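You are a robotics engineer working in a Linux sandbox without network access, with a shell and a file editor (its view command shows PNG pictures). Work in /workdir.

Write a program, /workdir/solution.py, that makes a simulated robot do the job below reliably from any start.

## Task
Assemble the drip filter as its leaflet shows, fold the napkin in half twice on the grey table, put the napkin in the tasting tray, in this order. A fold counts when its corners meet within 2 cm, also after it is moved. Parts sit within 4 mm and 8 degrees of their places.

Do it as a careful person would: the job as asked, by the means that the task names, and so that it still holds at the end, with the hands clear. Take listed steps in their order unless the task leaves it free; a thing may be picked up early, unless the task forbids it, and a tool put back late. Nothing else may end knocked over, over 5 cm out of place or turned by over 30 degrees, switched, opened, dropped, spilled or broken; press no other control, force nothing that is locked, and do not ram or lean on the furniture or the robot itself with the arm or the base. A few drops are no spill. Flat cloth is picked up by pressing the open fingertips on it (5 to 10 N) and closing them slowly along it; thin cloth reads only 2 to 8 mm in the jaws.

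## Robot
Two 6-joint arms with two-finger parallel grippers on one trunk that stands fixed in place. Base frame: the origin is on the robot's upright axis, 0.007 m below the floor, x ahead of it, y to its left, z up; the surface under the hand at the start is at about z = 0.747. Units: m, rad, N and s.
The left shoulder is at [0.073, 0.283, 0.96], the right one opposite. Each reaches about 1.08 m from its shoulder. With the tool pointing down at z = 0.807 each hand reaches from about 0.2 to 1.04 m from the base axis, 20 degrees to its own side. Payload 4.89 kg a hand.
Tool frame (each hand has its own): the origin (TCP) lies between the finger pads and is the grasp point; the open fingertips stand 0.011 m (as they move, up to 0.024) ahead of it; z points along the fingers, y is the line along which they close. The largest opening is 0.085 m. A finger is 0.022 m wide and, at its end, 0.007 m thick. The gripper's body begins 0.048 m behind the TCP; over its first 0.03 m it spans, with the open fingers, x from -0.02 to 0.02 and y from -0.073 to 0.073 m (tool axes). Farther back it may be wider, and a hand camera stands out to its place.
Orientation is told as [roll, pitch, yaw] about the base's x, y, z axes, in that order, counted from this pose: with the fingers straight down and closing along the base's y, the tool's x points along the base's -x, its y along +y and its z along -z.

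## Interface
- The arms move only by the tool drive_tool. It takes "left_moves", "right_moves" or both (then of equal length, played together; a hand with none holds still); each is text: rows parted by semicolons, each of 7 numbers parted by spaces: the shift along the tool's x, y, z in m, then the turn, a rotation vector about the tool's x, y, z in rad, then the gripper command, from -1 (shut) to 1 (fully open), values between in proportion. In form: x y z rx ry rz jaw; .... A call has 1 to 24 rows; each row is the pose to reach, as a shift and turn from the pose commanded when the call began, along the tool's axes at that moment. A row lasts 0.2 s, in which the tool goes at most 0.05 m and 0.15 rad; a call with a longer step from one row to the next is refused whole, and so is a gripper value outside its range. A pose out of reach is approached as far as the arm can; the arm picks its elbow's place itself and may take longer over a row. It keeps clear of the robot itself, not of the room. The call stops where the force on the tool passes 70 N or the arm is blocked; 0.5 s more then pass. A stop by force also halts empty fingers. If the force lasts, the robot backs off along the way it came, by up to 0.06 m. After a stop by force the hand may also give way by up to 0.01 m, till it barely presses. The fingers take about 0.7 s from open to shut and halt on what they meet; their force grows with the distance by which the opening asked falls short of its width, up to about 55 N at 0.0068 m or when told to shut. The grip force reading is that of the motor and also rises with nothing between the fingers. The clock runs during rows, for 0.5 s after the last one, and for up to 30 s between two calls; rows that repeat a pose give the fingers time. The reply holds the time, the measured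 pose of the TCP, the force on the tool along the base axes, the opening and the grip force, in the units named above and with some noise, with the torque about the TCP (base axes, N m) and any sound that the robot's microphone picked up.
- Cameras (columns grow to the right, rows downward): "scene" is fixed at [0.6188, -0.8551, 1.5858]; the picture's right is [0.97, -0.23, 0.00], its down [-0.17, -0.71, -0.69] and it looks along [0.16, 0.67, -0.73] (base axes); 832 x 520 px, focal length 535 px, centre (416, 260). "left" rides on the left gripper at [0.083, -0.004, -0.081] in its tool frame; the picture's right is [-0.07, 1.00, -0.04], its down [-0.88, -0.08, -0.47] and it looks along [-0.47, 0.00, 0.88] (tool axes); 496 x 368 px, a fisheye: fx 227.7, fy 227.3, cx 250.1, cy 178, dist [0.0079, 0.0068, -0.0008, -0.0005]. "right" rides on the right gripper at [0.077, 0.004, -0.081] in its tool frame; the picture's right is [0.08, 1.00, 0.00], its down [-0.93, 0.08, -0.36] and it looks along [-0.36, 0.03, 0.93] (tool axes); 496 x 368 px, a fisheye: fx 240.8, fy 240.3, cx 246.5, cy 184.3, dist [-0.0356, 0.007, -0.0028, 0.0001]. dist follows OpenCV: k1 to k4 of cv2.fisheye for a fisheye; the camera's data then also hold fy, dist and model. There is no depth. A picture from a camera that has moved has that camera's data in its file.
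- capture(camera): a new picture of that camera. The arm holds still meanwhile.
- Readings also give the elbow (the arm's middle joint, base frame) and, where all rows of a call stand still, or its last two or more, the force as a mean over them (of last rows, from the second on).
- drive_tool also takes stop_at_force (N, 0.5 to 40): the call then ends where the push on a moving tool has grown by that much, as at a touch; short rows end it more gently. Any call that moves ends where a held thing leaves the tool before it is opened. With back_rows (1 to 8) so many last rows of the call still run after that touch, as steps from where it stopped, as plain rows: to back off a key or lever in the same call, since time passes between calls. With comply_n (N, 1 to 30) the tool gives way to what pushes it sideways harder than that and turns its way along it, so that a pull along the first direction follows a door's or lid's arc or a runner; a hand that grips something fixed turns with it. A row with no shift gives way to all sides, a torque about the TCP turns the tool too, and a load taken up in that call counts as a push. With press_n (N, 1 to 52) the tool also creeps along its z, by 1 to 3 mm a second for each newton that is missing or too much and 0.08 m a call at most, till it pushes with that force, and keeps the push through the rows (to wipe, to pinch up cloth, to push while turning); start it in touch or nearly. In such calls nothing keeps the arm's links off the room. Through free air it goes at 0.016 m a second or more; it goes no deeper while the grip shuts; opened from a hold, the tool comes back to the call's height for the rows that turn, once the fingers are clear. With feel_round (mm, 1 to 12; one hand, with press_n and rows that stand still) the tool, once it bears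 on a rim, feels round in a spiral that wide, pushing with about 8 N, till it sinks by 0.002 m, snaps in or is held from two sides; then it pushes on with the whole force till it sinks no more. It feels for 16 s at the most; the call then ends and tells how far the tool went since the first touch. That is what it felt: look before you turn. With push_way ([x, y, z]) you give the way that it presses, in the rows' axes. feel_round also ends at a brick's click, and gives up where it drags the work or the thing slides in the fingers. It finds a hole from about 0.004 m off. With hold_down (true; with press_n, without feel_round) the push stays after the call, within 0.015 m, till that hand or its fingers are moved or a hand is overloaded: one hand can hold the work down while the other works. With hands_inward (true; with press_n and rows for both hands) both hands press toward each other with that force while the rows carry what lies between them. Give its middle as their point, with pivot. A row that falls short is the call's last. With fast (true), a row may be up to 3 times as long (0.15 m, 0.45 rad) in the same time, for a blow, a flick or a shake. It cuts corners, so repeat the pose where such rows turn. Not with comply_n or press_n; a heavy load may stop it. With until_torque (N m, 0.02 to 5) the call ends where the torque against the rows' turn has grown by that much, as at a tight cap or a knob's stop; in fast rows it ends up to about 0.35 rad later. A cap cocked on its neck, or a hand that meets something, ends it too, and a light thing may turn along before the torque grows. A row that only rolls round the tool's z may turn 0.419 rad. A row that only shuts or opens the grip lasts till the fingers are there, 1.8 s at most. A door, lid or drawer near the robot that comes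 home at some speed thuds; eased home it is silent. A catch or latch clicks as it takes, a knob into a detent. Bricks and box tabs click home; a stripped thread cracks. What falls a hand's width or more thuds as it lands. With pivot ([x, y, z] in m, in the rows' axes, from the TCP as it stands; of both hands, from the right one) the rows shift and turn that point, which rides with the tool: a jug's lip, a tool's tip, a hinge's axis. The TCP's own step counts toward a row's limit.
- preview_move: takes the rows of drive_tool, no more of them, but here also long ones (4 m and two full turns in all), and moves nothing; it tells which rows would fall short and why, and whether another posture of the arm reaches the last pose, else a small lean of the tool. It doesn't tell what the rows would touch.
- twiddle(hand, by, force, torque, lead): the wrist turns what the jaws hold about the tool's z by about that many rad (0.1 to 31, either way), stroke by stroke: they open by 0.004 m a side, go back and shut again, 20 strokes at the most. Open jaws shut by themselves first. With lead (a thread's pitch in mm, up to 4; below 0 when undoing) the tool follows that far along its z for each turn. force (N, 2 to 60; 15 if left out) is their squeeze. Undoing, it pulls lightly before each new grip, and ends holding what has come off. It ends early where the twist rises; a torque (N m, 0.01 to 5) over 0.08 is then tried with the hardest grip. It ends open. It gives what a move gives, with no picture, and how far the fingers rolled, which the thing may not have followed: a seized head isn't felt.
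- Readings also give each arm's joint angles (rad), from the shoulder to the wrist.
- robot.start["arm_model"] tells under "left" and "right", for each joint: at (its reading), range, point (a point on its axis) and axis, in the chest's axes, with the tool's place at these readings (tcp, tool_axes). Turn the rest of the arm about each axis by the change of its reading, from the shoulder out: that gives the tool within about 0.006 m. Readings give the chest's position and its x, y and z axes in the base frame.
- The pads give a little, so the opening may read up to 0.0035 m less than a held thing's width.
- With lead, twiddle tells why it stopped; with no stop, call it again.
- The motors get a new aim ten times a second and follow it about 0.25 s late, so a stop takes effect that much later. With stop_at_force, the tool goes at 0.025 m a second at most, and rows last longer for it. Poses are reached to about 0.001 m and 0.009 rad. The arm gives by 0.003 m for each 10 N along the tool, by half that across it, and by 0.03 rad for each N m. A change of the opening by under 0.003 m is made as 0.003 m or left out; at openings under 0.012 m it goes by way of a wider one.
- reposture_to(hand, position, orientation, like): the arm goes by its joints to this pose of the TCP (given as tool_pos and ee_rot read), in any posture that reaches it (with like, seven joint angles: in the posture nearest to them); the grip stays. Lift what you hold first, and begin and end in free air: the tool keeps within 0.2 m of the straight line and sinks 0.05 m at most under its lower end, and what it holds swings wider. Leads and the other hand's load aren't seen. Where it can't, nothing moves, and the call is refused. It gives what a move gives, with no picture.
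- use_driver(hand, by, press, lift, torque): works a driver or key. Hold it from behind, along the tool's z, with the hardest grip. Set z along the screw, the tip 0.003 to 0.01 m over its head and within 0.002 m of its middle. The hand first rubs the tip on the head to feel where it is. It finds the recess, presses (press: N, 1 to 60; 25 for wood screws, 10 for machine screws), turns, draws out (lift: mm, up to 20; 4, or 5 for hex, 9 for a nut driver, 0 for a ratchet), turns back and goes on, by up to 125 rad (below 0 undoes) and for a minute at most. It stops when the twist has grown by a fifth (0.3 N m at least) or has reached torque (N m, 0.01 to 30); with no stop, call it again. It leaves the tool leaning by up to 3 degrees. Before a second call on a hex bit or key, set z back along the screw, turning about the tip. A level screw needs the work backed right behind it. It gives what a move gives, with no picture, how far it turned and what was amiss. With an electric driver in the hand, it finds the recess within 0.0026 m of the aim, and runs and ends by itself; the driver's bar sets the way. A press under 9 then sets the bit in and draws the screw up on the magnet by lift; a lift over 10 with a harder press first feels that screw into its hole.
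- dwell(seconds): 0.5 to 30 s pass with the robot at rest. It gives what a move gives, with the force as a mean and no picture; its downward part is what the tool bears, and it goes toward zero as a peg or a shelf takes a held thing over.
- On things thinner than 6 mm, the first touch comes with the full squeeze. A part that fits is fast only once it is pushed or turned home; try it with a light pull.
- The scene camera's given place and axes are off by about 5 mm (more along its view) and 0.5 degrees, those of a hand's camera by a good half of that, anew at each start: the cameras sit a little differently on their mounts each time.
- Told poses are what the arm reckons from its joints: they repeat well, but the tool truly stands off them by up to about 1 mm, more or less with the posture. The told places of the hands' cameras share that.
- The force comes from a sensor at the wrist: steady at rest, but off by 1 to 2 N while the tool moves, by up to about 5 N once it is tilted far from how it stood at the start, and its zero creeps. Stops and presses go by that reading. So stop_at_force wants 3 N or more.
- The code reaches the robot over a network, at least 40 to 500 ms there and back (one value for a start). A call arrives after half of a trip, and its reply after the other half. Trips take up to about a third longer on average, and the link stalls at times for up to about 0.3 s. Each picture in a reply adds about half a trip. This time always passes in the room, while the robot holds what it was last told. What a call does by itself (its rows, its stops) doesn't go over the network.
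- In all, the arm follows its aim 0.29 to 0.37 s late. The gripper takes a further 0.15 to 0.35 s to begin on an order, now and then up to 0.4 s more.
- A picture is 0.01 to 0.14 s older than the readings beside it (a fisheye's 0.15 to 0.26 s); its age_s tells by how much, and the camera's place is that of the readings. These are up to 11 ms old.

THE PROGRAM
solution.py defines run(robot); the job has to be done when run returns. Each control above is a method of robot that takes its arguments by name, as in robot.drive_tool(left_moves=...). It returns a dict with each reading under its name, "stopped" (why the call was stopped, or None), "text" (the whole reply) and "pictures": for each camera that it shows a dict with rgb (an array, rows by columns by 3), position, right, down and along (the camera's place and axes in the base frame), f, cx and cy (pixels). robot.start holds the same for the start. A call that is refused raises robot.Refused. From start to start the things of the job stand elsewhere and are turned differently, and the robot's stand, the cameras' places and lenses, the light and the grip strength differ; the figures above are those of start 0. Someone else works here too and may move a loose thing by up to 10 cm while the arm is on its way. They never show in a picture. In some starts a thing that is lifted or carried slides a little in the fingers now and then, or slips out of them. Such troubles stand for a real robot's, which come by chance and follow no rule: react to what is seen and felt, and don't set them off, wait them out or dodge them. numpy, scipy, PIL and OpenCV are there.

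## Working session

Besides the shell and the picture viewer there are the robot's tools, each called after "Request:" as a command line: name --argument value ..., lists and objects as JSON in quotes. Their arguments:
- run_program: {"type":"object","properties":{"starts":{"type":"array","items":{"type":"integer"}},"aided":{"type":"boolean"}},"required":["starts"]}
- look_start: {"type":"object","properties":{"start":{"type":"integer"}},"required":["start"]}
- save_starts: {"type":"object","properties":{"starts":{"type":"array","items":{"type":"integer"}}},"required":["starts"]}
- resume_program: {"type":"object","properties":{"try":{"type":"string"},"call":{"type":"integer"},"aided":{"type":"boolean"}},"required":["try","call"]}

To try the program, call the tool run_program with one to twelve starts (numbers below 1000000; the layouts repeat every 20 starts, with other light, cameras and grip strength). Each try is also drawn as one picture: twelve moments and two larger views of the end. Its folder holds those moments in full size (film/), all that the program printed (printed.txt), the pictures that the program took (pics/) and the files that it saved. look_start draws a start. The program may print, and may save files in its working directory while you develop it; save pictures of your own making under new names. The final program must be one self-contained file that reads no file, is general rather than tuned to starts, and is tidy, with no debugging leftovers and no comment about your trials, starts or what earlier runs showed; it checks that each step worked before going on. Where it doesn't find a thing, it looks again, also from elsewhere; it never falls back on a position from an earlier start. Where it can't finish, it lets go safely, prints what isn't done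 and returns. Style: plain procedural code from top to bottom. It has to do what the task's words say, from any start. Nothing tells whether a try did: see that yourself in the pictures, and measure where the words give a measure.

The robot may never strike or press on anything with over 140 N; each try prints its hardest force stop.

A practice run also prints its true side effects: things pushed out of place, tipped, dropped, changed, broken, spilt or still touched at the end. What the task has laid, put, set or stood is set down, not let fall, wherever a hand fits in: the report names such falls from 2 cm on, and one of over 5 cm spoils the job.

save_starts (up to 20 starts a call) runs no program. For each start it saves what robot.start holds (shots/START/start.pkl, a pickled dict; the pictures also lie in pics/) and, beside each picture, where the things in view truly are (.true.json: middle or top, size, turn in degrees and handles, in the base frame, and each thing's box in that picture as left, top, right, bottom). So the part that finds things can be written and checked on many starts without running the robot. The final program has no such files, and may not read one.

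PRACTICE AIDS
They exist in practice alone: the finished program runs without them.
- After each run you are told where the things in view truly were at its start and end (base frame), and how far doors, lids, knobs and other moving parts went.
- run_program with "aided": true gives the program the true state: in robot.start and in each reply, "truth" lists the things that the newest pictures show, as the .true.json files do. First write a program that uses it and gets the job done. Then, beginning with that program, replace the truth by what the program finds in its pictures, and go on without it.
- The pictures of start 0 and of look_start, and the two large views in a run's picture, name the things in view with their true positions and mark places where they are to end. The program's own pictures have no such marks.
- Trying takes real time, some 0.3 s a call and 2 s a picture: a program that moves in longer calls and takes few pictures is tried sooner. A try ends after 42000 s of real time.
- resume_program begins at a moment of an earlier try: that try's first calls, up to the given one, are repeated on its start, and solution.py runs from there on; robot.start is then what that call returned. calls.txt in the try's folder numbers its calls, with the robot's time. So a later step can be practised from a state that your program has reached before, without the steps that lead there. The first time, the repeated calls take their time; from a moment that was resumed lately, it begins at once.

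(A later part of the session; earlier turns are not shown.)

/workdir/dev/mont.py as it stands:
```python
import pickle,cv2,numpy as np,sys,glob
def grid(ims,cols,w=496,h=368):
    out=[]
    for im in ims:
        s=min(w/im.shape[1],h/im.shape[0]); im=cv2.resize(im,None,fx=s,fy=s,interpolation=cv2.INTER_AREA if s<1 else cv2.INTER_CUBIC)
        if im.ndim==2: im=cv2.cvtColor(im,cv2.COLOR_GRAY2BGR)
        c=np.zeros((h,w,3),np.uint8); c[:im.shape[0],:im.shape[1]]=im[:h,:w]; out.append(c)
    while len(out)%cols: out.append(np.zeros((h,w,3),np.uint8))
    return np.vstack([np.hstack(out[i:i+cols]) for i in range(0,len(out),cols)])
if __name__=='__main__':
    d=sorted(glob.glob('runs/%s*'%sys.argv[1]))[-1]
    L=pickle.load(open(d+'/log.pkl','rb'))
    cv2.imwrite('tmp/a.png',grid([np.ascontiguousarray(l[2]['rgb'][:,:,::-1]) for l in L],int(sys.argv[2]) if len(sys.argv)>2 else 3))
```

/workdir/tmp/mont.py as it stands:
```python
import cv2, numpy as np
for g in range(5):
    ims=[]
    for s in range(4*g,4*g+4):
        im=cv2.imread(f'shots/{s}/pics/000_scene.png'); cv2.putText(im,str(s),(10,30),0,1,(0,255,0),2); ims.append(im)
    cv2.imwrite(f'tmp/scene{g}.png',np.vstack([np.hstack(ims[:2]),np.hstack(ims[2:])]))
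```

```bash
cd /workdir && cat src/20_vision.py
```

```text
# ---------------------------------------------------------------- pictures

def look(hand):
    """A picture from this hand's camera, with the hand's pose, all in the base frame."""
    picture = dict(world["robot"].capture(camera=hand)["pictures"][hand])
    place, axes = tool_pose(hand)
    picture.update(hand=hand, tcp=world["origin"] + world["axes"] @ place, tool=world["axes"] @ axes,
                   gap=finger_gap(hand), log=np.log(picture["rgb"].astype(np.float32) + 8))
    return picture


def camera_pose(picture):
    """The camera's place and axes, with the error of its mount taken out."""
    mount = world["mounts"][picture["hand"]]
    axes = world["axes"].T @ np.stack([picture["right"], picture["down"], picture["along"]], 1)
    return to_table(picture["position"]) + axes @ mount[:3], axes @ Rotation.from_rotvec(mount[3:]).as_matrix()


def project(picture, points):
    place, axes = camera_pose(picture)
    local = (points - place) @ axes
    off_axis = np.maximum(length(local[..., :2]), 1e-9)
    angle = np.arctan2(off_axis, local[..., 2])
    bent = angle * np.polyval([*picture["dist"][::-1], 1.0], angle ** 2)
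    return local[..., :2] * (bent / off_axis)[..., None] * (picture["f"], picture["fy"]) + (picture["cx"], picture["cy"])


def in_view(picture, points):
    """Which points lie inside the picture and aren't hidden by the camera's own gripper."""
    rows, columns = picture["rgb"].shape[:2]
    off = project(picture, points) - (columns / 2, rows / 2)
    seen = (abs(off[..., 0]) < columns / 2 - 3) & (abs(off[..., 1]) < rows / 2 - 3) & (length(off) < 0.49 * columns)
    tcp, tool = to_table(picture["tcp"]), world["axes"].T @ picture["tool"]
    eye, local = (camera_pose(picture)[0] - tcp) @ tool, (points - tcp) @ tool
    for face in (0.014, 0.0, -0.014):
        share = (eye[0] - face) / np.maximum(eye[0] - local[..., 0], 1e-6)
        y, z = (eye[k] + share * (local[..., k] - eye[k]) for k in (1, 2))
        behind = tips_ahead(picture["gap"]) + 0.003 - z
        outward = abs(y) - picture["gap"] / 2
        seen &= ~((share < 1) & (behind > 0) & (outward < np.minimum(0.012 + 0.6 * behind, 0.05))
                  & ((outward > -0.004) | (behind > 0.05)))
    return seen


def sample(image, pixels):
    flat = pixels.reshape(-1, pixels.shape[-2], 2).astype(np.float32)
    values = cv2.remap(image, flat[..., 0], flat[..., 1], cv2.INTER_LINEAR, borderMode=cv2.BORDER_REPLICATE)
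    return values.reshape(pixels.shape[:-1] + image.shape[2:])


def level_grid(low, high, step, z=0.0):
    """Points of a level rectangle; rows run along x, columns along y."""
    x, y = np.meshgrid(np.arange(low[0], high[0], step), np.arange(low[1], high[1], step), indexing="ij")
    return np.stack([x, y, np.full_like(x, z)], -1)


def plan_view(picture, grid):
    """The logarithm of the colour at the points of a level grid, and which of them are seen."""
    rows, columns = grid.shape[:2]
    step = grid[1, 0, 0] - grid[0, 0, 0]
    sparse = level_grid(grid[0, 0] - 2.5 * step, grid[-1, -1] + 8 * step, 4 * step, grid[0, 0, 2])
    layers = np.dstack([project(picture, sparse), in_view(picture, sparse)]).astype(np.float32)
    layers = cv2.resize(layers, None, fx=4, fy=4)[4:4 + rows, 4:4 + columns]
    return sample(picture["log"], layers[..., :2]), layers[..., 2] > 0.8


def blur(image, sigma):
    return cv2.GaussianBlur(image.astype(np.float32), (0, 0), sigma)


def best_line(evidence, grid, angles, low, high):
    """Direction of the normal and distance from the origin of the line that gathers the most evidence."""
    xy, weights = grid[evidence != 0][:, :2], evidence[evidence != 0]
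    bins = int((high - low) / 0.001)
    votes = np.array([np.histogram(xy @ heading(a), bins, (low, high), weights=weights)[0] for a in angles])
    votes = cv2.GaussianBlur(votes, (0, 1), 2.5)
    i, j = np.unravel_index(votes.argmax(), votes.shape)
    return angles[i], low + (j + 0.5) * (high - low) / bins, votes[i, j] * (grid[1, 0, 0] - grid[0, 0, 0]) ** 2 / 0.001


# ---------------------------------------------------------------- the grey table and the leaflet

def fit_table(pictures):
    """Put the frame on the corner between the front edge and the dark seam to the next table."""
    world["origin"], world["axes"] = at((0, 0), world["origin"][2]), np.eye(3)
    grid = level_grid((0.35, -0.55), (1.1, 0.75), 0.002)
    views = [plan_view(picture, grid) for picture in pictures]
    rise = sum(seen * np.clip(np.gradient(blur(view[..., 2], 1.0), axis=0), -0.12, 0.12) / 0.12 for view, seen in views)
    yaw, front, edge = best_line(rise * (grid[..., 1] < 0.1), grid, np.arange(-0.5, 0.5, 0.003), 0.35, 0.85)
    depth = grid[..., :2] @ heading(yaw) - front
    dark = sum(seen * np.clip(cv2.morphologyEx(blur(view[..., 1], 0.7), cv2.MORPH_BLACKHAT, np.ones((1, 11))) - 0.08, 0, 0.25)
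               for view, seen in views) / 0.25
    _, side, seam = best_line(dark * (depth > 0.01) * (depth < 0.38), grid,
                              yaw + np.pi / 2 + np.arange(-0.002, 0.0021, 0.002), -0.1, 0.65)
    world["axes"] = Rotation.from_euler("z", yaw).as_matrix()
    world["origin"] = world["origin"] + world["axes"] @ (front, side - 0.003, 0)
    return min(edge, seam) > 0.0004


def find_leaflet(pictures):
    """The leaflet's foot: the first long step up in brightness behind the working area."""
    grid = level_grid((0.3, -0.6), (0.6, -0.02), 0.002)
    rise = np.zeros(grid.shape[:2])
    for picture in pictures:
        view, seen = plan_view(picture, grid)
        red = cv2.morphologyEx(blur(view[..., 0], 0.7), cv2.MORPH_CLOSE, np.ones((7, 1)))
        rise += seen * np.clip(np.gradient(red, axis=0), -0.05, 0.05)
    angle, distance, _ = best_line(rise, grid - (0, -0.3, 0), np.arange(-0.3, 0.3, 0.005), 0.33, 0.57)
    world["leaflet"] = (heading(angle) * distance + (0, -0.3), heading(angle))


# ---------------------------------------------------------------- the napkin and the tray by their colours

TRAY_RIM, TRAY_FLOOR = 0.028, 0.005


def tint_view(picture, grid):
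    """A plan view in which the grey table's colour is zero, and what of it is seen."""
    view, seen = plan_view(picture, level_grid((0.01, -0.94), (0.5, -0.01), 0.006))
    warmth = view[seen] @ (1, 0, -1)
    grey = np.median(view[seen][warmth < np.percentile(warmth, 25) + 0.06], 0)
    view, seen = plan_view(picture, grid)
    return view - grey, seen


def largest_patch(mask):
    """The largest connected patch of a mask, with its holes filled."""
    outlines = cv2.findContours(np.uint8(mask), cv2.RETR_EXTERNAL, cv2.CHAIN_APPROX_NONE)[0]
    patch = np.zeros(mask.shape, np.uint8)
    if outlines:
        cv2.drawContours(patch, [max(outlines, key=cv2.contourArea)], 0, 1, -1)
    return patch > 0


def morph(mask, operation, size):
    return cv2.morphologyEx(np.uint8(mask), operation, cv2.getStructuringElement(cv2.MORPH_ELLIPSE, (size, size))) > 0


def note_patch(name, points, top):
    """Enter a flat thing among the obstacles as a set of small cylinders."""
    cells = np.unique(np.round(points[:, :2] / 0.02), axis=0) * 0.02
    world["things"][name] = (cells[:, None], 0.008, top)


def find_heap(pictures):
    """Note where the crumpled napkin lies."""
    grid = level_grid((0.0, -0.75), (0.5, -0.2), 0.002, 0.01)
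    views = [tint_view(picture, grid) for picture in pictures]
    votes = sum(seen * np.sign(view @ (1, -1, 0) - 0.38) for view, seen in views)
    heap = largest_patch(morph(morph(votes > 0, cv2.MORPH_CLOSE, 9), cv2.MORPH_OPEN, 9))
    need(heap.sum() > 1500, "the napkin isn't to be seen")
    note_patch("napkin", grid[heap], 0.04)


def tray_margin(points):
    """How far inside the tray's outline these points lie."""
    middle, yaw, size = world["tray"]
    return size / 2 - abs((points - middle) @ heading(yaw + np.array([0, np.pi / 2])).T).max(-1)


def find_tray(picture):
    """Note the middle, yaw and size of the tray's rim, in a picture from above it. Tells whether it was found."""
    grid = level_grid((-0.02, -0.95), (0.5, -0.55), 0.001, TRAY_RIM)
    view, seen = tint_view(picture, grid)
    view = blur(view, 1.0)
    eye = camera_pose(picture)[0]
    beyond = eye + (grid - eye) * eye[2] / (eye[2] - TRAY_RIM)
    cloth = morph(morph(view @ (1, -1, 0) > 0.42, cv2.MORPH_OPEN, 15), cv2.MORPH_DILATE, 15)
    wood = seen & (view @ (1, 0, -1) > 0.16) & ~cloth & (beyond[..., 0] > 0.004) & (beyond[..., 1] > -0.943)
    points = grid[largest_patch(morph(wood, cv2.MORPH_OPEN, 21))]
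    if len(points) < 20000:
        return False
    middle, size, angle = cv2.minAreaRect(np.float32(points[:, :2]))
    world["tray"] = (np.array(middle), wrap(4 * np.radians(angle)) / 4, min(size))
    note_patch("tray", points[tray_margin(points[:, :2]) < 0.01], TRAY_RIM)
    return max(size) < 1.15 * min(size)


# ---------------------------------------------------------------- finding the filter's parts

# In the leaflet's order, at the kit's nominal size: outer radius, height, height of the foot in the
# finished stack, and the circular edges (radius, height) by which each part is known.
PARTS = {
    "coaster": dict(radius=0.043, height=0.013, foot=0.0, edges=[(0.043, 0.0122), (0.0337, 0.0112)]),
    "glass": dict(radius=0.032, height=0.078, foot=0.006,
                  edges=[(0.032, 0.078), (0.0285, 0.078), (0.032, 0.001), (0.032, 0.0135)]),
    "plate": dict(radius=0.040, height=0.017, foot=0.0775, edges=[(0.040, 0.0163), (0.037, 0.0163), (0.0295, 0.0105)]),
    "cup": dict(radius=0.0275, height=0.050, foot=0.0852, edges=[(0.0277, 0.050), (0.0243, 0.050)]),
    "press": dict(radius=0.023, height=0.040, foot=0.087, edges=[(0.0232, 0.003), (0.0062, 0.039)]),
    "lid": dict(radius=0.029, height=0.028, foot=0.129, edges=[(0.0275, 0.0103), (0.029, 0.008), (0.0086, 0.026)]),
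}
ROUND = np.c_[heading(np.linspace(0, 2 * np.pi, 72, endpoint=False)), np.zeros(72)]


def edge_field(picture, grid):
    """Edge directions as doubled angles, with a strength that levels off just above the picture's grain."""
    view, seen = plan_view(picture, grid)
    dx, dy = np.gradient(blur(view, 0.8), axis=(0, 1))
    power = (dx ** 2 + dy ** 2).sum(-1)
    weight = seen / (power + (3 * np.median(power[seen]) if seen.any() else 0) + 1e-6)
    return np.float32((dx ** 2 - dy ** 2).sum(-1) * weight), np.float32((2 * dx * dy).sum(-1) * weight), np.float32(seen)


def part_score(picture, name, grid, scale):
    """Maps of how well the part's edges show (0 to 1) if it stood at each grid point, and how much of it is in view."""
    step = grid[1, 0, 0] - grid[0, 0, 0]
    matches, shares = [], []
    for radius, height in np.array(PARTS[name]["edges"]) * scale:
        cosine, sine, seen = edge_field(picture, grid + UP * height)
        span = int(radius / step) + 3
        x, y = np.mgrid[-span:span + 1, -span:span + 1]
        ring = np.exp(-(np.hypot(x, y) - radius / step) ** 2 / 0.5)
        ring, twice = ring / ring.sum(), 2 * np.arctan2(y, x)
        shares.append(cv2.filter2D(seen, -1, ring))
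        match = cv2.filter2D(cosine, -1, ring * np.cos(twice)) + cv2.filter2D(sine, -1, ring * np.sin(twice))
        matches.append(np.maximum(match, 0) / np.maximum(shares[-1], 0.45))
    return np.exp(np.mean(np.log(np.array(matches) + 0.1), 0)) - 0.1, np.mean(shares, 0)


def tint_share(pictures, grid, mix, least, most):
    """In what share of the views a mix of the colour channels lies this far above the table's."""
    total, weight = 0.0, 0.2
    for picture in pictures:
        view, seen = plan_view(picture, grid + 0.012 * UP)
        if seen.any():
            tint = blur(view @ mix, 2.5)
            tint -= np.median(tint[seen])
            total, weight = total + (seen & (tint > least) & (tint < most)), weight + seen
    return blur(total / weight, 0.015 / (grid[1, 0, 0] - grid[0, 0, 0]))


def joint_score(pictures, name, grid, scale):
    """The part's score over several views, which may disagree by a few millimetres."""
    total, weight = 0.0, 0.3
    for picture in pictures:
        score, share = part_score(picture, name, grid, scale)
        total, weight = total + cv2.dilate(score, np.ones((3, 3))) * share ** 2, weight + share ** 2
    score = blur(total / weight, 0.8)
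    if name == "glass":
        return score * tint_share(pictures, grid, (-1.3, 2, -0.7), 0.035, 0.3)
    red = tint_share(pictures, grid, (1, -1, 0), 0.12, np.inf)
    return score * ((red > 0.4) == (name == "coaster"))


def edge_strength(pictures, name, feet, scale=None, axes=np.eye(3)):
    """For each trial place of the part's foot, the contrast across its edges."""
    edges = np.array(PARTS[name]["edges"]) * (scale or world["scale"])
    outline = (edges[:, 0, None, None] * ROUND + edges[:, 1, None, None] * UP) @ axes.T
    total = np.zeros(len(feet))
    for picture in pictures:
        pixels = project(picture, feet[:, None, None] + outline)
        normal = unit(np.roll(pixels, 1, 2) - np.roll(pixels, -1, 2))[..., ::-1] * (0.6, -0.6)
        contrast = length(sample(picture["log"], pixels + normal) - sample(picture["log"], pixels - normal))
        total += (np.sqrt(contrast) * in_view(picture, feet.mean(0) + outline) * edges[:, :1]).sum((1, 2))
    return total


def refine(pictures, name, foot, span=0.003):
    """The best place of the part's foot near this one, at the same height."""
    for step in (span / 5, span / 20):
        feet = foot + level_grid((-5, -5), (5.5, 5.5), 1).reshape(-1, 3) * step
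        foot = feet[edge_strength(pictures, name, feet).argmax()]
    return foot


def spot(picture, name, near, within):
    """Where the part stands, if within this distance of a place, and how well it shows there."""
    reach = within + 1.3 * PARTS[name]["radius"]
    grid = level_grid(near[:2] - reach, near[:2] + reach, 0.0008, near[2])
    score = part_score(picture, name, grid, world["scale"])[0] * (length(grid - near) <= within)
    return refine([picture], name, grid.reshape(-1, 3)[score.argmax()], 0.002), score.max()


def search_area():
    """A grid over the table's left part, and where on it a part can stand."""
    grid = level_grid((-0.03, -0.62), (0.54, 0.05), 0.0012)
    foot, inward = world["leaflet"]
    return grid, (grid[..., 0] > 0.005) & (grid[..., 1] < 0) & ((grid[..., :2] - foot) @ inward < -0.015)


def kit_scale(pictures):
    """The size of this kit, from the coaster: the round, red-brown thing."""
    grid, free = search_area()
    score = sum(joint_score(pictures, "coaster", grid[::2, ::2], scale) for scale in (0.95, 1.05))
    near = grid[::2, ::2].reshape(-1, 3)[(score * free[::2, ::2]).argmax()]
    grid = level_grid(near[:2] - 0.06, near[:2] + 0.06, 0.001)
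    return max(np.arange(0.86, 1.16, 0.01),
               key=lambda scale: sum(part_score(picture, "coaster", grid, scale)[0].max() for picture in pictures))


def find_parts(pictures, names):
    """Give each of these parts its own place on the table, the clearest first; also tell how well each shows."""
    grid, free = search_area()
    if "coaster" not in names:
        free &= length(grid - world["feet"]["coaster"]) > 0.055
    maps = {name: joint_score(pictures, name, grid, world["scale"]) * free for name in names}
    feet, scores = {}, {}
    while maps:
        name = max(maps, key=lambda n: maps[n].max())
        score = maps.pop(name)
        feet[name], scores[name] = grid.reshape(-1, 3)[score.argmax()], score.max()
        for other in maps:
            maps[other] *= length(grid - feet[name]) > 0.9 * (PARTS[name]["radius"] + PARTS[other]["radius"])
    return feet, scores


def calibrate(pictures, feet):
    """Fit the cameras' mounts and the kit's scale so that all views agree on where the parts stand."""
    names = list(feet)
    for span in (0.007, 0.002):
        sights = []
        for picture in pictures:
            for i, name in enumerate(names):
                rim = UP * PARTS[name]["edges"][0][1] * world["scale"]
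                ray = feet[name] + rim - camera_pose(picture)[0]
                if unit(ray)[2] < -0.55 and in_view(picture, feet[name] + rim + PARTS[name]["radius"] * ROUND).mean() > 0.8:
                    sights.append((picture, i, rim, project(picture, refine([picture], name, feet[name], span) + rim)))

        def misfit(values):
            world["mounts"] = dict(zip(HANDS, values[:12].reshape(2, 6)))
            errors = [project(picture, at(values[12 + 2 * i:], 0) + rim) - pixel for picture, i, rim, pixel in sights]
            return np.concatenate(errors + [values[:12] / np.tile([0.008] * 3 + [0.016] * 3, 2)])

        guess = np.concatenate([world["mounts"][hand] for hand in HANDS] + [feet[name][:2] for name in names])
        values = least_squares(misfit, guess, loss="soft_l1", f_scale=0.4, x_scale=0.001).x
        misfit(values)
        feet = {name: at(values[12 + 2 * i:], 0) for i, name in enumerate(names)}
        world["scale"] = max(world["scale"] + np.arange(-0.03, 0.03, 0.003),
                             key=lambda s: sum(edge_strength(pictures, n, feet[n][None], s)[0] for n in names))
    return feet
```

```bash
cd /workdir && cat src/30_assembly.py; cat dev/tail.py; cat dev/res.py; cat dev/ed.py; cat dev/n.sh
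```

```text
# ---------------------------------------------------------------- looking over the table

def view_from(hand, xy, height, yaw, lean=0.0):
    """A picture from as near to this pose as the hand gets."""
    axes = attitude(yaw, lean)
    place = pull_into_reach(hand, at(xy, height), axes)
    while place[2] < 0.3 and room_left(arm_balls(hand, place, axes, WIDE_OPEN)) < 0.015:
        place = pull_into_reach(hand, place + (-0.005, 0, 0.015), axes)
    spin = arm_shape(hand, place, axes)[2]
    park(other(hand))
    fly(hand, place, axes @ Rotation.from_euler("z", spin - np.clip(spin, -2.9, 2.9)).as_matrix(), WIDE_OPEN)
    return look(hand)


def feel_front():
    """Set the frame exactly on the table's front edge by touching it with both hands."""
    touches = []
    for hand, y in zip(HANDS, (-0.2, -0.5)):
        fly(hand, tips_at(np.array([-0.024, y, -0.012]), attitude(0)), attitude(0), 0.0)
        need(move(hand, tool_pose(hand)[0] + (0.028, 0, 0), stop_at_force=3.5, step=0.003), "the table's edge wasn't felt")
        touches.append(at(fingertips(hand) + (0.011, 0, 0), 0))
        travel({hand: [(touches[-1] + (-0.025, 0, z), None, None) for z in (0.012, 0.12)]})
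    print("front", touches)
    line = touches[0] - touches[1]
    world["origin"] = world["origin"] + world["axes"] @ (touches[0] - line * touches[0][1] / line[1])
    world["axes"] = turned(world["axes"], bearing(line) - np.pi / 2)


def find_table():
    """Find the table's edges by sight and its height by touch."""
    for ahead in (0.68, 0.75, 0.6):
        travel({hand: [(to_table((ahead, y, 1.1)), world["axes"].T @ attitude(0, -0.15), WIDE_OPEN)]
                for hand, y in zip(HANDS, (0.22, -0.38))})
        pictures = [look(hand) for hand in HANDS]
        if fit_table(pictures):
            break
    else:
        need(False, "the grey table isn't to be seen")
    grid = level_grid((0.0, -0.7), (0.25, -0.42), 0.002)
    view, seen = tint_view(pictures[1], grid)
    bare = seen & (abs(blur(view, 1.5) @ (1, 0, -1)) < 0.12) & (abs(blur(view, 1.5) - blur(view, 8))[..., 0] < 0.08)
    room = cv2.distanceTransform(np.pad(np.uint8(bare), 1), cv2.DIST_L2, 3)[1:-1, 1:-1]
    xy = grid.reshape(-1, 3)[room.argmax()]
    move("right", at(xy, 0.055), attitude(0), 0.0)
    need(feel_down("right", at(xy, -0.005)) > 0, "the table top wasn't felt")
    world["origin"] = world["origin"] + UP * (tool_pose("right")[0][2] - tips_ahead(0) + 0.0005)
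    move("right", at(xy, 0.12))
    fit_table(pictures)
    feel_front()
    return pictures


def survey_views():
    return [view_from(*view) for view in (
        ("right", (0.27, -0.5), 0.17, 0.0), ("right", (0.31, -0.3), 0.17, 1.5), ("right", (0.27, -0.26), 0.17, 2.9, -0.3),
        ("left", (0.19, -0.34), 0.17, 0.0), ("left", (0.19, -0.12), 0.17, 0.0), ("left", (0.31, -0.18), 0.17, -1.5),
        ("left", (0.2, -0.2), 0.17, -2.7))]


def look_for_tray():
    need(any(find_tray(view_from("right", *view)) for view in (
        ((0.22, -0.8), 0.27, 0.0), ((0.2, -0.74), 0.3, 1.5), ((0.2, -0.8), 0.3, -1.5))), "the tray isn't to be seen")


def note_part(name, foot):
    world["feet"][name] = foot
    world["things"][name] = (foot[:2], PARTS[name]["radius"] * world["scale"], foot[2] + PARTS[name]["height"] * world["scale"])


def survey():
    """Find the table and everything on it."""
    overview = find_table()
    look_for_tray()
    pictures = survey_views()
    find_leaflet(overview + pictures)
    find_heap(overview + pictures)
    world["scale"] = kit_scale(pictures)
    feet, _ = find_parts(pictures, list(PARTS))
    for name, foot in calibrate(pictures, feet).items():
        note_part(name, foot)


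def search_again():
    """Look over the table again for every part that has nothing stacked on it."""
    if len(world["stacked"]) == 1:
        world["stacked"] = []
    names = [name for name in PARTS if name not in world["stacked"]]
    for _ in range(2):
        pictures = survey_views()
        feet, scores = find_parts(pictures, names)
        missing = [name for name in names if scores[name] < (0.06 if name == "glass" else 0.22)]
        if not missing:
            break
    need(not missing, "not to be seen standing on the table: " + ", ".join(missing))
    for name in names:
        note_part(name, refine(pictures, name, feet[name]))


# ---------------------------------------------------------------- handling the filter's parts

BUILDER = "left"

# How each part is held, at the kit's nominal size: the width between the pads, how far the grip
# lies beside the part's axis (where a rim is pinched), the heights of the gripped face's top and
# of the fingertips, and the play that the fingers have on each side when they come and go.
GRIPS = {
    "coaster": [dict(width=0.012, aside=0.037, top=0.012, tips=0.006, play=0.006)],
    "glass": [dict(width=0.064, aside=0.0, top=0.078, tips=0.046, play=0.008)],
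    "plate": [dict(width=0.080, aside=0.0, top=0.0165, tips=0.003, play=0.008),
              dict(width=0.0045, aside=0.0377, top=0.0165, tips=0.012, play=0.005)],
    "cup": [dict(width=0.055, aside=0.0, top=0.050, tips=0.020, play=0.008)],
    "press": [dict(width=0.0135, aside=0.0, top=0.040, tips=0.030, play=0.006)],
    "lid": [dict(width=0.018, aside=0.0, top=0.028, tips=0.014, play=0.008)],
}


def grip_offset(grip, axes):
    """From the part's foot to the TCP of a hand that holds it with these axes."""
    sine, cosine, depth = abs(axes[2, 0]) + 1e-6, -axes[2, 2], grip["top"] - grip["tips"]
    if grip["aside"]:
        forward = 0.011 * cosine - (min(depth / sine, 0.022) * cosine - depth * sine / cosine) / 2
    else:
        forward = (depth - 0.011 * sine) / 2 * sine / cosine + 0.004 * sine
    return (at(forward * unit(axes[:2, 2]), grip["tips"] + 0.011 * sine)
            + axes @ (0, grip["aside"], -tips_ahead(grip["width"])))


def best_yaw(hand, name, foot, grip):
    """The merit of the roomiest way for this hand to hold the part there with this grip, and the tool's axes."""
    outward, best = bearing(foot - shoulder(hand)), (-np.inf, None)
    for turn in np.arange(-3, 3.1, 0.2):
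        axes = attitude(outward + turn, grip["lean"])
        place = foot + grip_offset(grip, axes)
        if reaches(hand, place, axes) and reaches(hand, place + 0.025 * UP, axes):
            room = room_left(arm_balls(hand, place, axes, grip["free"]), [name] + world["stacked"] * bool(foot[2]))
            merit = 40 * min(room, 0.012) + 100 * min(room, 0.002) - 2 * abs(grip["lean"]) - 0.02 * abs(turn)
            best = max(best, (merit, axes), key=first)
    return best


def best_grip(hand, name, most_lean):
    """The merit of the most upright and roomy grip by which this hand can take the part, and that grip."""
    fitting = [grip for grip in GRIPS[name] if grip["width"] * world["scale"] < WIDE_OPEN - 0.003]
    sized = {key: value * world["scale"] for key, value in fitting[world["missed"].count(name) % len(fitting)].items()}
    sized.update(hand=hand, free=min(sized["width"] + 2 * sized["play"], WIDE_OPEN))
    best = (-np.inf, None)
    for lean in sorted(np.arange(-most_lean, most_lean + 0.01, 0.08), key=abs):
        for aside in {sized["aside"], -sized["aside"]} if best[0] < 0.6 - 2 * abs(lean) else ():
            grip = dict(sized, lean=lean, aside=aside)
            merit, grip["axes"] = best_yaw(hand, name, world["feet"][name], grip)
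            best = max(best, (merit, grip), key=first)
    return best


def sight(hand, name):
    """Look for the part near where it is thought to stand, and note its place. Tells whether it is there."""
    foot, score = spot(look(hand), name, world["feet"][name], 0.015)
    print(name, "seen %.1f %.2f" % (1000 * length(foot - world["feet"][name]), score))
    if score < (0.2 if name == "glass" else 0.35):
        return False
    note_part(name, foot)
    return True


def holds(grip):
    return finger_gap(grip["hand"]) > max(grip["width"] - 0.0038, 0.0008)


def clear_above(name, grip):
    """How far the hand rises from its grip till the fingertips are well above the part."""
    return UP * (PARTS[name]["height"] * world["scale"] - grip["tips"] + 0.025)


def let_go(name, grip):
    """Open the fingers, in the cup only by a little, and rise clear of the part."""
    hand = grip["hand"]
    place, axes = tool_pose(hand)
    move(hand, place + UP * (0.004 if name == "press" and place[2] > 0.1 else 0.001))
    work_fingers(hand, grip["width"] + 0.003 if name == "press" else grip["free"])
    risen = place + clear_above(name, grip)
    travel({hand: [(risen - 0.015 * UP, None, None), (pull_into_reach(hand, risen, axes), None, None)]}, step=0.015)
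    move(hand, gap=max(grip["free"], 0.06))


def take(name, grip):
    """Grip the part that the hand hovers over. Tells the way from its foot to the TCP, or None if that failed."""
    hand, foot = grip["hand"], world["feet"][name]
    place = foot + grip_offset(grip, grip["axes"])
    move(hand, gap=grip["free"])
    move(hand, place + clear_above(name, grip) - 0.018 * UP, grip["axes"])
    if grip["aside"]:
        high = feel_down(hand, place)
        move(hand, tool_pose(hand)[0] + 0.0008 * UP)
    else:
        high = feel_down(hand, place + 0.005 * UP) + 0.005
    if high < 0.003:
        work_fingers(hand, grip["width"])
        move(hand, gap=max(grip["width"] - 0.0065, 0))
        if holds(grip):
            place, axes = tool_pose(hand)
            if grip["aside"]:
                return place - spot(look(hand), name, foot, 0.008)[0]
            return place - foot - axes[:, 1] * ((place - foot) @ axes[:, 1])
    world["missed"].append(name)
    let_go(name, grip)
    return None


def seat(name, grip, offset, target, axes):
    """Lower the held part onto the target; where it stops on a rim, try places round about."""
    hand, tries = grip["hand"], []
    shifts = [radius * heading(bearing(axes[:, 0]) + turn * np.pi / 3) for radius in (0.0014, 0.0028) for turn in (0, 3, 1, 4, 2, 5)]
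    for shift in [(0, 0)] + shifts + [None]:
        back_to_best = shift is None or (len(tries) > 1 and np.ptp([high for high, _ in tries]) > 0.002)
        place = min(tries, key=first)[1] if back_to_best else target + offset + at(shift, 0)
        if tries:
            move(hand, tool_pose(hand)[0] + 0.008 * UP)
        move(hand, at(place, tool_pose(hand)[0][2]), axes)
        if not holds(grip):
            return
        tries.append((feel_down(hand, place), place))
        print("%s %.1f" % ("HIGH" if target[2] else "put", 1000 * tries[-1][0]))
        if back_to_best or tries[-1][0] < 0.0018 or not target[2] or not holds(grip):
            return


def bring(name, grip, target):
    """Take the part and stand it on the target. Tells whether its place is known afterward."""
    hand, axes = grip["hand"], grip["axes"]
    park(other(hand))
    hover = world["feet"][name] + grip_offset(dict(grip, aside=0), axes) + clear_above(name, grip)
    fly(hand, pull_into_reach(hand, hover, axes), axes, max(grip["free"], 0.06))
    if not sight(hand, name):
        return False
    offset = take(name, grip)
    if offset is None:
        return sight(hand, name)
    del world["things"][name]
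    load = np.c_[(PARTS[name]["radius"] * world["scale"] * ROUND[::9] - offset) @ axes, np.full(8, 0.004)]
    axes = best_yaw(hand, name, target, grip)[1]
    offset = axes @ grip["axes"].T @ offset
    move(hand, tool_pose(hand)[0] + (0.055 if name == "press" and world["feet"][name][2] else 0.012) * UP, step=0.008)
    if holds(grip):
        fly(hand, target + offset + UP * (0.07 if name == "press" and target[2] else 0.02), axes, load=load)
    stack_stands = True
    if holds(grip) and target[2]:
        picture = look(hand)
        stack_stands = any(spot(picture, below, world["feet"][below], 0.004)[1] > 0.2 for below in world["stacked"])
    if holds(grip) and not stack_stands:
        target = world["feet"][name]
        axes, offset = grip["axes"], grip["axes"] @ axes.T @ offset
        fly(hand, target + offset + 0.02 * UP, axes, load=load)
    if holds(grip):
        seat(name, grip, offset, target, axes)
    foot = tool_pose(hand)[0] - tool_pose(hand)[1] @ axes.T @ offset
    note_part(name, at(foot, target[2] * (length((foot - target)[:2]) < 0.03)))
    let_go(name, grip)
    if name == "press" and world["feet"][name][2]:
        axes = attitude(bearing(foot - shoulder(hand)) - 2.4)
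        fly(hand, at(foot, PARTS["lid"]["foot"] + 0.06) - 0.07 * axes[:, 0], axes)
    return stack_stands and sight(hand, name)


def free_spot(name, hands, site):
    """A clear place on the table that these hands reach upright, near to where the part stands."""
    best = (-np.inf, None)
    for foot in level_grid((0.06, -0.56), (0.34, -0.06), 0.02).reshape(-1, 3):
        if all(reaches(hand, at(foot, 0.13), attitude(0)) for hand in hands):
            room = min(room_left(np.array([[*foot, 0.0]]), [name]), length(foot[:2] - site) - 0.06)
            best = max(best, (min(room, 0.075) - 0.03 * length(foot - world["feet"][name]), foot), key=first)
    need(best[0] > PARTS[name]["radius"], "there is no room to put the %s down" % name)
    return best[1]


def choose_site():
    """A place for the stack at the table's left side, which leaves the arms room for the napkin."""
    options = []
    for foot in level_grid((0.12, -0.075), (0.3, -0.06), 0.01).reshape(-1, 3):
        disc = np.c_[foot + 0.046 * ROUND[::6], np.zeros(12)]
        if reaches(BUILDER, foot + (0.005, 0, 0.21), attitude(0)) and room_left(disc, PARTS) > 0.02:
            crowd = sum(length(foot - world["feet"][name]) < limit for name in list(PARTS)[1:] for limit in (0.1, 0.12))
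            options.append((foot[0] - 0.05 * crowd, foot[:2]))
    need(options, "there is no free place for the filter")
    return max(options, key=first)[1]


def put_aside(name, site):
    """Stand the part where the building hand can take it upright. Tells whether its place is known afterward."""
    merit, grip = max((best_grip(hand, name, 0.8) for hand in HANDS),
                      key=lambda option: option[0] + 0.15 * bool(option[1] and option[1]["hand"] == BUILDER))
    need(merit > -3, "the %s is out of reach" % name)
    return bring(name, grip, free_spot(name, {grip["hand"], BUILDER}, site))


def stack(name, site):
    """Put the part onto the stack; if it is far off or badly seated, or another is in its way, that is first put aside."""
    target = at(site, PARTS[name]["foot"] * world["scale"])
    for _ in range(10):
        if length(world["feet"][name] - target) < (0.008 if name == "coaster" else 0.003):
            world["stacked"].append(name)
            return
        in_the_way = [n for n in list(PARTS)[1:] if name == "coaster" and length(world["feet"][n] - target) < 0.06 + PARTS[n]["radius"]]
        merit, grip = best_grip(BUILDER, name, 0 if name == "press" else 0.16)
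        if in_the_way or merit < -0.5 or world["feet"][name][2]:
            known = put_aside((in_the_way + [name])[0], site)
        else:
            known = bring(name, grip, target)
        if not known:
            search_again()
            if name != "coaster" and not world["stacked"]:
                return
    need(False, "the %s won't go into its place" % name)


def assemble():
    """Stack the parts in the leaflet's order, each centred on the one that bears it."""
    site = choose_site()
    print(site)
    for _ in range(20):
        name = list(PARTS)[len(world["stacked"])]
        stack(name, site)
        if len(world["stacked"]) == len(PARTS):
            return
        if name in world["stacked"]:
            site = site + (world["feet"][name][:2] - site) * {"glass": 0.5, "press": 0}.get(name, 1)
    need(False, "the glass won't go into its place")


# ================================================================ dev tail
import pickle as _pk, time as _time, traceback as _tb, sys as _sys, copy as _copy, builtins as _bi
DEV = dict(pics=[], truth={}, n=0, trace=[], marks={})
FULL = {'coaster': 'coaster', 'glass': 'tasting glass', 'plate': 'filter plate', 'cup': 'filter cup', 'press': 'filter press', 'lid': 'filter lid'}
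np.set_printoptions(precision=4, suppress=True, linewidth=200)

def trace(*a):
    DEV['trace'].append(' '.join(str(x) for x in a))

def print(*a):
    trace('  #', *a)
    if isinstance(a[0], str) and a[0].startswith('Giving'):
        _bi.print(*a)

def _stack(n=3):
    f, out = _sys._getframe(2), []
    while f and f.f_code.co_name != 'run':
        if f.f_code.co_name not in ('send_rows', 'travel', 'move', 'call'):
            out.append(f.f_code.co_name + (':' + f.f_locals['name'] if isinstance(f.f_locals.get('name'), str) and len(out) < 2 else ''))
        f = f.f_back
    return '<'.join(out[:n])

def _state():
    return _copy.deepcopy({k: v for k, v in world.items() if k not in ('robot', 'reply') and not k.startswith('pic')})

class _Proxy:
    def __init__(self, robot):
        self.r, self.start, self.Refused = robot, robot.start, robot.Refused
        self.take(robot.start)
    def take(self, r):
        tr = r.get('truth') or []
        for t in (tr['things'] if isinstance(tr, dict) else tr):
            DEV['truth'][t['name']] = dict(t, call=DEV['n'])
    def __getattr__(self, m):
        def call(**kw):
            r = getattr(self.r, m)(**kw)
            DEV['n'] += 1
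            self.take(r)
            if m == 'capture':
                trace(DEV['n'], 'pic', len(DEV['pics']), kw['camera'], _stack())
            else:
                hs = [h for h in HANDS if h + '_moves' in kw] or HANDS
                snd = [l for l in r['text'].split('\n') if 'sound' in l.lower() or 'heard' in l.lower() or 'felt' in l.lower() or 'first touch' in l.lower()]
                trace(DEV['n'], '%.0fs' % r['time'], _stack(), *['%s %s g%.4f F%s' % (h[0].upper(), to_table(r[h + '_tool_pos']), r[h + '_finger_gap'], r[h + '_wrist_force']) for h in hs], 'C%s' % np.round(corners() * 1000).astype(int).tolist() if 'serve_napkin0' in DEV['marks'] and 'napkin' in DEV['truth'] else '', r['stopped'] or '', *snd)
            return r
        return call

_look = look
def look(hand):
    p = _look(hand)
    DEV['pics'].append(dict(pic={k: v for k, v in p.items() if k != 'log'}, where=_stack(5), truth=dict(DEV['truth']), world=_state(), call=DEV['n']))
    return p

def mark(tag):
    DEV['marks'][tag] = (DEV['n'], _state(), dict(DEV['truth']))
    trace('MARK', tag, DEV['n'], np.round(corners() * 1000).astype(int).tolist() if 'napkin' in DEV['truth'] and DEV['truth']['napkin']['call'] > 0 else '')

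def _marked(fn):
    def wrapped(*a, **k):
        mark(fn.__name__ + str(sum(t.startswith(fn.__name__) for t in DEV['marks'])))
        return fn(*a, **k)
    return wrapped

for _n in ('assemble', 'serve_napkin', 'lay_out', 'fold_over', 'put_in_tray'):
    if _n in globals():
        globals()[_n] = _marked(globals()[_n])

_run = run
def run(robot):
    t0 = _time.process_time()
    try:
        globals().get('experiment', _run)(_Proxy(robot))
    except Exception:
        trace(_tb.format_exc())
        _bi.print(_tb.format_exc().strip().split("\n")[-1])
    mark('end')
    trace('cpu %.0f' % (_time.process_time() - t0))
    open('trace.txt', 'w').write('\n'.join(DEV['trace']) + '\n')
    _pk.dump(DEV['pics'], open('log.pkl', 'wb'))
    _pk.dump(DEV['marks'], open('marks.pkl', 'wb'))

def resume(robot, folder, mark=None, pic=None):
    world.clear()
    if mark:
        DEV['n'], state, DEV['truth'] = _pk.load(open('/workdir/runs/%s/marks.pkl' % folder, 'rb'))[mark]
    else:
        l = _pk.load(open('/workdir/runs/%s/log.pkl' % folder, 'rb'))[pic]
        DEV['n'], state, DEV['truth'] = l['call'], l['world'], l['truth']
    world.update(state, robot=robot)
    world['reply'] = robot.dwell(seconds=0.5)

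def true_foot(name):
    t = DEV['truth'][FULL[name]]
    return to_table(t['centre']) - UP * t['size'][2] / 2, t['tilt']

def corners():
    return to_table(DEV['truth']['napkin']['own_corners'])

def snap(tag, camera='scene', zoom=False, quiet=False):
    p = world['robot'].capture(camera=camera)['pictures'][camera]
    im = np.ascontiguousarray(p['rgb'][:, :, ::-1])
    if camera == 'scene':
        c = (world['origin'] + world['axes'] @ (0.15, -0.62, 0.05) - p['position']) @ np.stack([p['right'], p['down'], p['along']], 1)
        u, v = (c[:2] / c[2] * p['f'] + (p['cx'], p['cy'])).astype(int)
        im = cv2.resize(im[max(v - 120, 0):v + 120, max(u - 160, 0):u + 160], None, fx=1.55, fy=1.55, interpolation=cv2.INTER_CUBIC)
    if zoom:
        im = cv2.resize(im[120:300, 130:370], None, fx=2, fy=2, interpolation=cv2.INTER_CUBIC)
    cv2.putText(im, '%d %s' % (DEV['n'], tag), (5, 15), 0, .5, (0, 255, 255))
    DEV['snaps'] = DEV.get('snaps', 0) + 1
    cv2.imwrite('snap%02d.png' % DEV['snaps'], im)
    if 'napkin' in DEV['truth'] and not quiet:
        print(tag, DEV['n'], np.round(corners() * 1000).astype(int).tolist(), DEV['truth']['napkin']['lies_open'], 'top %.0f' % (1000 * (DEV['truth']['napkin']['top_z'] - world['origin'][2])))
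# python3 dev/res.py NNN : one line of outcome per start
exec(open('/workdir/dev/off.py').read())
import re
def spread(c): return max(length(a-b) for a in c for b in c)*1000
for d in sorted(glob.glob('/workdir/runs/%s*'%sys.argv[1])):
    try: tr=open(d+'/trace.txt').read(); m=pickle.load(open(d+'/marks.pkl','rb'))
    except Exception as e: print(d,e); continue
    world.clear(); world.update(m['end'][1]); t=m['end'][2]
    seq=''.join({'l':'L','f':'F','p':'T'}.get(k[0],'') for k in m)
    lost=[x.split('<')[1].split(':')[-1] if 'bring' in x else x.split('<')[0] for x in re.findall(r'\d+s (\S+) .*held thing',tr) if not x.startswith('pinch')]
    s='%s %ss %s lost%s search%d miss%d high[%s] %s'%(d.split('_start')[1],re.findall(r' (\d+)s ',tr)[-1],seq,lost,len(re.findall('pic .*',tr)) and sum('search_again' in l['where'] for l in logged(d.split('/')[-1]))//7,len(re.findall(r'shut .*0\.0[,\]]',tr)),' '.join(re.findall(r'HIGH (\S+)',tr)),re.findall(r'cpu \d+',tr)[0])
    if t:
        P=[t[FULL[n]] for n in PARTS]
        s+=' | off %.0f tilt %d dz %s'%(1000*max(length(np.subtract(a['centre'],b['centre'])[:2]) for a,b in zip(P,P[1:])),max(p['tilt'] for p in P),' '.join('%.0f'%(1000*(to_table(p['centre'])[2]-p['size'][2]/2-PARTS[n]['foot']*world['scale'])) for n,p in zip(PARTS,P)))
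        s+=' | spread %.0f tray %s'%(spread(np.array(t['napkin']['own_corners'])),np.round(1000*(to_table(t['napkin']['centre'])-to_table(t['tasting tray'].get('top') or t['tasting tray']['centre']))[:2]))
    print(s,*re.findall(r'Giving up.*|\w+Error.*',tr))
def sub(path, old, new):
    s=open(path).read(); assert s.count(old)==1,(path,old[:40],s.count(old)); open(path,'w').write(s.replace(old,new))
def cut(path, start, end, new):
    s=open(path).read(); i=s.index(start); j=s.index(end,i) if end else len(s); open(path,'w').write(s[:i]+new+s[j:])
H,M,V,A,N,O,F,J=['/workdir/src/'+n+'.py' for n in '00_head 10_motion 20_vision 30_assembly 40_napkin 45_open 47_fold 50_main'.split()]
# bash dev/n.sh NNN_startK : napkin-phase prints
sed -n '/MARK serve/,$p' /workdir/runs/$1/trace.txt | grep "#\|Error\|held thing\|MARK" | grep -v "pinch<\|closer" | sed 's/^  # //; s/^\([0-9]*\) [0-9]*s \([^ ]*\) .*(\(.*\) hand).*held thing.*/LOST \1 \2 \3/; s/\(pinch\) \[[^]]*\]/\1/; s/^MARK \([^ ]*\) \([0-9]*\).*/@\1 \2/; s/\(own [0-9. ]*\)\[.*/\1/; s/\(0\.[0-9][0-9][0-9]\)[0-9]/\1/g' | tr '\n' ';' | sed 's/  */ /g; s/@/\n/g; s/0\././g'; echo
```

```bash
cd /workdir && cat dev/off.py; cat dev/lv.py; cat dev/show.py; bash dev/n.sh 037_start46; bash dev/n.sh 037_start45 | cut -c1-420
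```

```text
# offline loader: exec's src/*.py into this namespace and converts logged pictures
import glob,sys,pickle,time
sys.path.insert(0,'/workdir/dev')
for _f in sorted(glob.glob('/workdir/src/*.py')): exec(compile(open(_f).read(),_f,'exec'))
from mont import grid as montage
import data
FULL={'coaster':'coaster','glass':'tasting glass','plate':'filter plate','cup':'filter cup','press':'filter press','lid':'filter lid'}
def conv(p):
    p=dict(p); p.setdefault('tool',p.get('R')); p['log']=np.log(p['rgb'].astype(np.float32)+8); return p
def fresh(z):
    world.clear(); world.update(origin=np.array([0,0,z]),axes=np.eye(3),mounts={h:np.zeros(6) for h in HANDS},things={},shoulders={'left':np.array([.06,.42,.96]),'right':np.array([.06,-.42,.96])})
def logged(run):
    return pickle.load(open(sorted(glob.glob('/workdir/runs/%s*'%run))[-1]+'/log.pkl','rb'))
def use(l):
    world.clear(); world.update(l['world']); return conv(l['pic'])
def draw(p,sh,cs,truth=None,tag=''):
    g=sh['grid']; v,seen=plan_view(p,g)
    im=np.uint8(np.clip(np.exp(v)-8,0,255)*(0.5+0.5*seen[...,None]))[...,::-1].copy()
    im[...,0]=np.maximum(im[...,0],np.uint8(np.clip(sh['stripes']/.25,0,1)*255))
    k=sh['step']/0.0013*max(1,0.5/(g.shape[0]*sh['step'])); im=cv2.resize(im[::-1,::-1],None,fx=k,fy=k)
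    px=lambda q:tuple(int(x) for x in ((g[-1,-1,:2]-q[:2])/sh['step']*k+k/2)[::-1])
    if sh['cloth'].any():
        for q in outline(sh)[::4]: cv2.circle(im,px(q),0,(0,0,0))
    for c in cs:
        for w in c['ways']: cv2.line(im,px(c['tip']),px(c['tip']+.025*w),(0,255,255))
        cv2.putText(im,'%.2f'%c['own'],px(c['tip']),0,.45,(255,255,255))
    if truth and 'napkin' in truth:
        for q in to_table(truth['napkin']['own_corners']): cv2.circle(im,px(q),3,(0,255,0))
    cv2.putText(im,tag,(3,12),0,.5,(0,255,255)); return im
# python3 dev/lv.py cols RUN_startK... -> the views before each lay_out, with pinch places (R,L) and true corners
exec(open('/workdir/dev/off.py').read())
import re
ims=[]
for a in sys.argv[2:]:
 for d in sorted(glob.glob('/workdir/runs/%s*'%a)):
  tr=open(d+'/trace.txt').read(); after=False
  for i,l in enumerate(logged(d.split('/')[-1])):
    if 'see_napkin' not in l['where']: continue
    m=re.search(r'MARK lay_out\d+ %d .*?(?=MARK)'%l['call'],tr,re.S)
    if not (m or after): continue
    after=bool(m); p=use(l); sh=napkin_view(p,(-0.02,-0.68),(0.47,-0.15))
    if sh['area']<.004: continue
    im=draw(p,sh,find_corners(sh),None,'%s p%d %s'%(d.split('start')[-1],i,' '.join(re.findall(r'stretch \S+ -> (\S+)',m[0])+re.findall(r'carry_edge.*\((\w+) hand.*held thing',m[0])) if m else ''))
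    g=sh['grid']; k=im.shape[0]/g.shape[0]; px=lambda q:tuple(int(x) for x in ((g[-1,-1,:2]-q[:2])/sh['step']*k)[::-1])
    if l['truth']:
      for n,q in enumerate(to_table(l['truth']['napkin']['own_corners'])): cv2.circle(im,px(q),4,(0,255,0) if n%2 else (255,255,0),-1)
    for h,x,y in re.findall(r'(\w)\w+ pinch \[ *(\S+) +(\S+) *\]',m[0]) if m else (): cv2.putText(im,h.upper(),tuple(np.add(px(np.array([float(x),float(y.strip(']'))])),(-6,6))),0,.6,(255,255,255),2)
    ims.append(im)
cv2.imwrite('/workdir/tmp/a.png',montage(ims,int(sys.argv[1]),290,268))
# python3 dev/show.py RUNDIRGLOB cols i j k ...  -> tmp/a.png
import sys,glob,pickle,cv2,numpy as np
sys.path.insert(0,'/workdir/dev'); from mont import grid
d=sorted(glob.glob('/workdir/runs/%s*'%sys.argv[1]))[-1]
fs=sorted(glob.glob(d+'/pics/*.png')); fs=[f for f in fs if '/000_' not in f]
L=pickle.load(open(d+'/log.pkl','rb'))
ids=[int(i) for i in sys.argv[3:]] or range(len(L))
ims=[]
for i in ids:
    im=np.ascontiguousarray(L[i]['pic']['rgb'][:,:,::-1]); cv2.putText(im,'%d %s'%(i,L[i]['where'][-30:]),(5,15),0,.45,(0,255,255)); ims.append(im)
cv2.imwrite('/workdir/tmp/a.png',grid(ims,int(sys.argv[2])))

serve_napkin0 139;edge .221 straight .993 own .65 .99 ;
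lay_out0 142;area .041 r [ .131 -.638] 1.00 l [ .380 -.524] .95;right pinch .0;right pinch 2.1;left pinch .7;LOST 162 carry_edge<lift_corners<lay_out left;slide in;edge .312 straight .985 own 1.00 .83 ;side .300;
fold_over0 177;edge .304 straight .063 own 1.00 .93 ;edge .312 straight .984 own 1.00 .83 ;side .300;
fold_over1 186;edge .304 straight .047 own 1.00 .93 ;edge .312 straight .985 own 1.00 .86 ;side .300;
fold_over2 195;edge .303 straight .060 own 1.00 .94 ;edge .311 straight .985 own 1.00 .85 ;side .300;
fold_over3 204;edge .306 straight .111 own 1.00 .94 ;shut [.001, .001];LOST 221 grip_edge<fold_over<wrapped left;slide in;slide in;edge .072 straight .967 own .63 .70 ;
lay_out1 243;area .045 r [ .137 -.634] .60 l [ .437 -.562] .05;right pinch 2.1;left pinch 2.1;stretch .247 -> .259;edge .327 straight .967 own 1.00 1.00 ;
lay_out2 270;area .082 r [ .031 -.555] 1.00 l [ .114 -.239] 1.00;right pinch .7;left pinch 3.2;stretch .294 -> .309;edge .324 straight 1.000 own 1.00 1.00 ;side .324;
fold_over4 296;edge .325 straight .999 own 1.00 1.00 ;shut [.001, .001];edge .332 straight .999 own 1.00 1.00 ;sides [.325 .157 .321 .160] of .162 .324 area 1.01;sides [.160 .325 .157 .321] of .162 .324 area 1.01;
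fold_over5 327;edge .161 straight 1.000 own 1.00 1.00 ;shut [.002, .002];edge .163 straight 1.000 own 1.00 1.00 ;sides [.162 .160 .162 .160] of .162 .162 area 1.02;
put_in_tray0 360;edge .163 straight 1.000 own 1.00 1.00 ;shut [.003];sides [.163 .166 .166 .164] of .162 .162 area 1.06;
end 385;

serve_napkin0 157;edge .231 straight .956 own .61 .86 ;
lay_out0 160;area .033 r [ .241 -.642] .94 l [ .398 -.455] .91;right pinch 1.5;left pinch 1.5;stretch .193 -> .283;edge .313 straight .999 own 1.00 .84 ;side .300;
fold_over0 185;edge .312 straight .999 own 1.00 .77 ;shut [.001, .001];edge .322 straight .997 own 1.00 1.00 ;sides [.317 .159 .327 .16 ] of .156 .313 area 1.06;sides [.16 .317 .159 .327] of .156 .313 area 1.06;
fold_over1 216;edge .163 straight 1.000 own 1.00 1.00 ;shut [.001, .002];edge .161 straight .998 own .90 .91 ;sides [.167 .159 .174 .165] of .156 .156 area 1.15;
put_in_tray0 249;edge .167 straight 1.000 own 1.00 1.00 ;shut [.003];sides [.168 .165 .182 .175] of .156 .156 area 1.24;sides [.175 .168 .165 .182] of .156 .156 area 1.24;sides [.167 .159 .195 .176] of .156 .156 area 1.27;sides [.176 .167 .159 .195 ] of .156 .156 area 1.27;edge .168 straight 1.000 own 1.00 1.00 ;
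lay_out1 275;area .031 r [ .147 -.886 ] .22 l [ .148 -.722] .30;right pinch .9;left pinch 2.4;stretch .130 -> .125;edge .083 straight .933 own .91 .61 ;
lay_out2 305;area .025 l [ .377 -.473] .34;left pinch 1.1;edge .150 straight .998 own 1.00 .99 ;
lay_out3 320;area .035 r [ .177 -.378 ] .85 l [ .451 -.346] .93;right pinch 3.3;left pinch 1.5;stretch .194 -> .275;edge .321 straight .885 own .70 .90 ;
lay_out4 346;area .046 r [ .324 -.561] .28 l [ .388 -.285] .02;right pinch 1.5;edge .318 straight .899 own .57 .87 ;
lay_out5 364;area .046 r [ .326 -.568] .20 l [ .386 -.296] .02;right pinch 1.5;left pinch 1.5;stretch .218 -> .379;edge .402 straight .750 own .52 .31 ;
lay_out6 391;area .035 r [ .193 -.62 ] .03 l [ .280 -.312 ] .02;right pinch 1.5;edge .399 straight .746 own .52 .31 ;
lay_out7 406;area .036 r [ .282 -.512 ] .01 l [ .206 -.200] .05;right pinch 2.0;left pinch .0;left pinch 1.1;stretch .248 -> .286;edge .386 straight .948 own .50 .23 ;
lay_out8 436;area .031 r [ .201 -.637] .35 l [ .293 -.258] .09;right pinch 1.5;left pinch 2.4;slide in;edge .045 straight .389 own .74 .99 ;
lay_out9 466;area .049 r [ .132 -.400] .44 l [ .128 -.150] .51;right pinch 1.5;left pinch 3.5;stretch .184 -> .227;edge .304 straight .974 own .42 1.00 ;
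lay_out10 492;area .055 r [ .235 -.599] .42 l [ .074 -.337] .10;right pinch 1.5;left pinch 1.5;stretch .258 -> .263;Giving up: the napkin won't lie neatly;Not done: the napkin doesn't lie folded in the tray.;
end 516;
```

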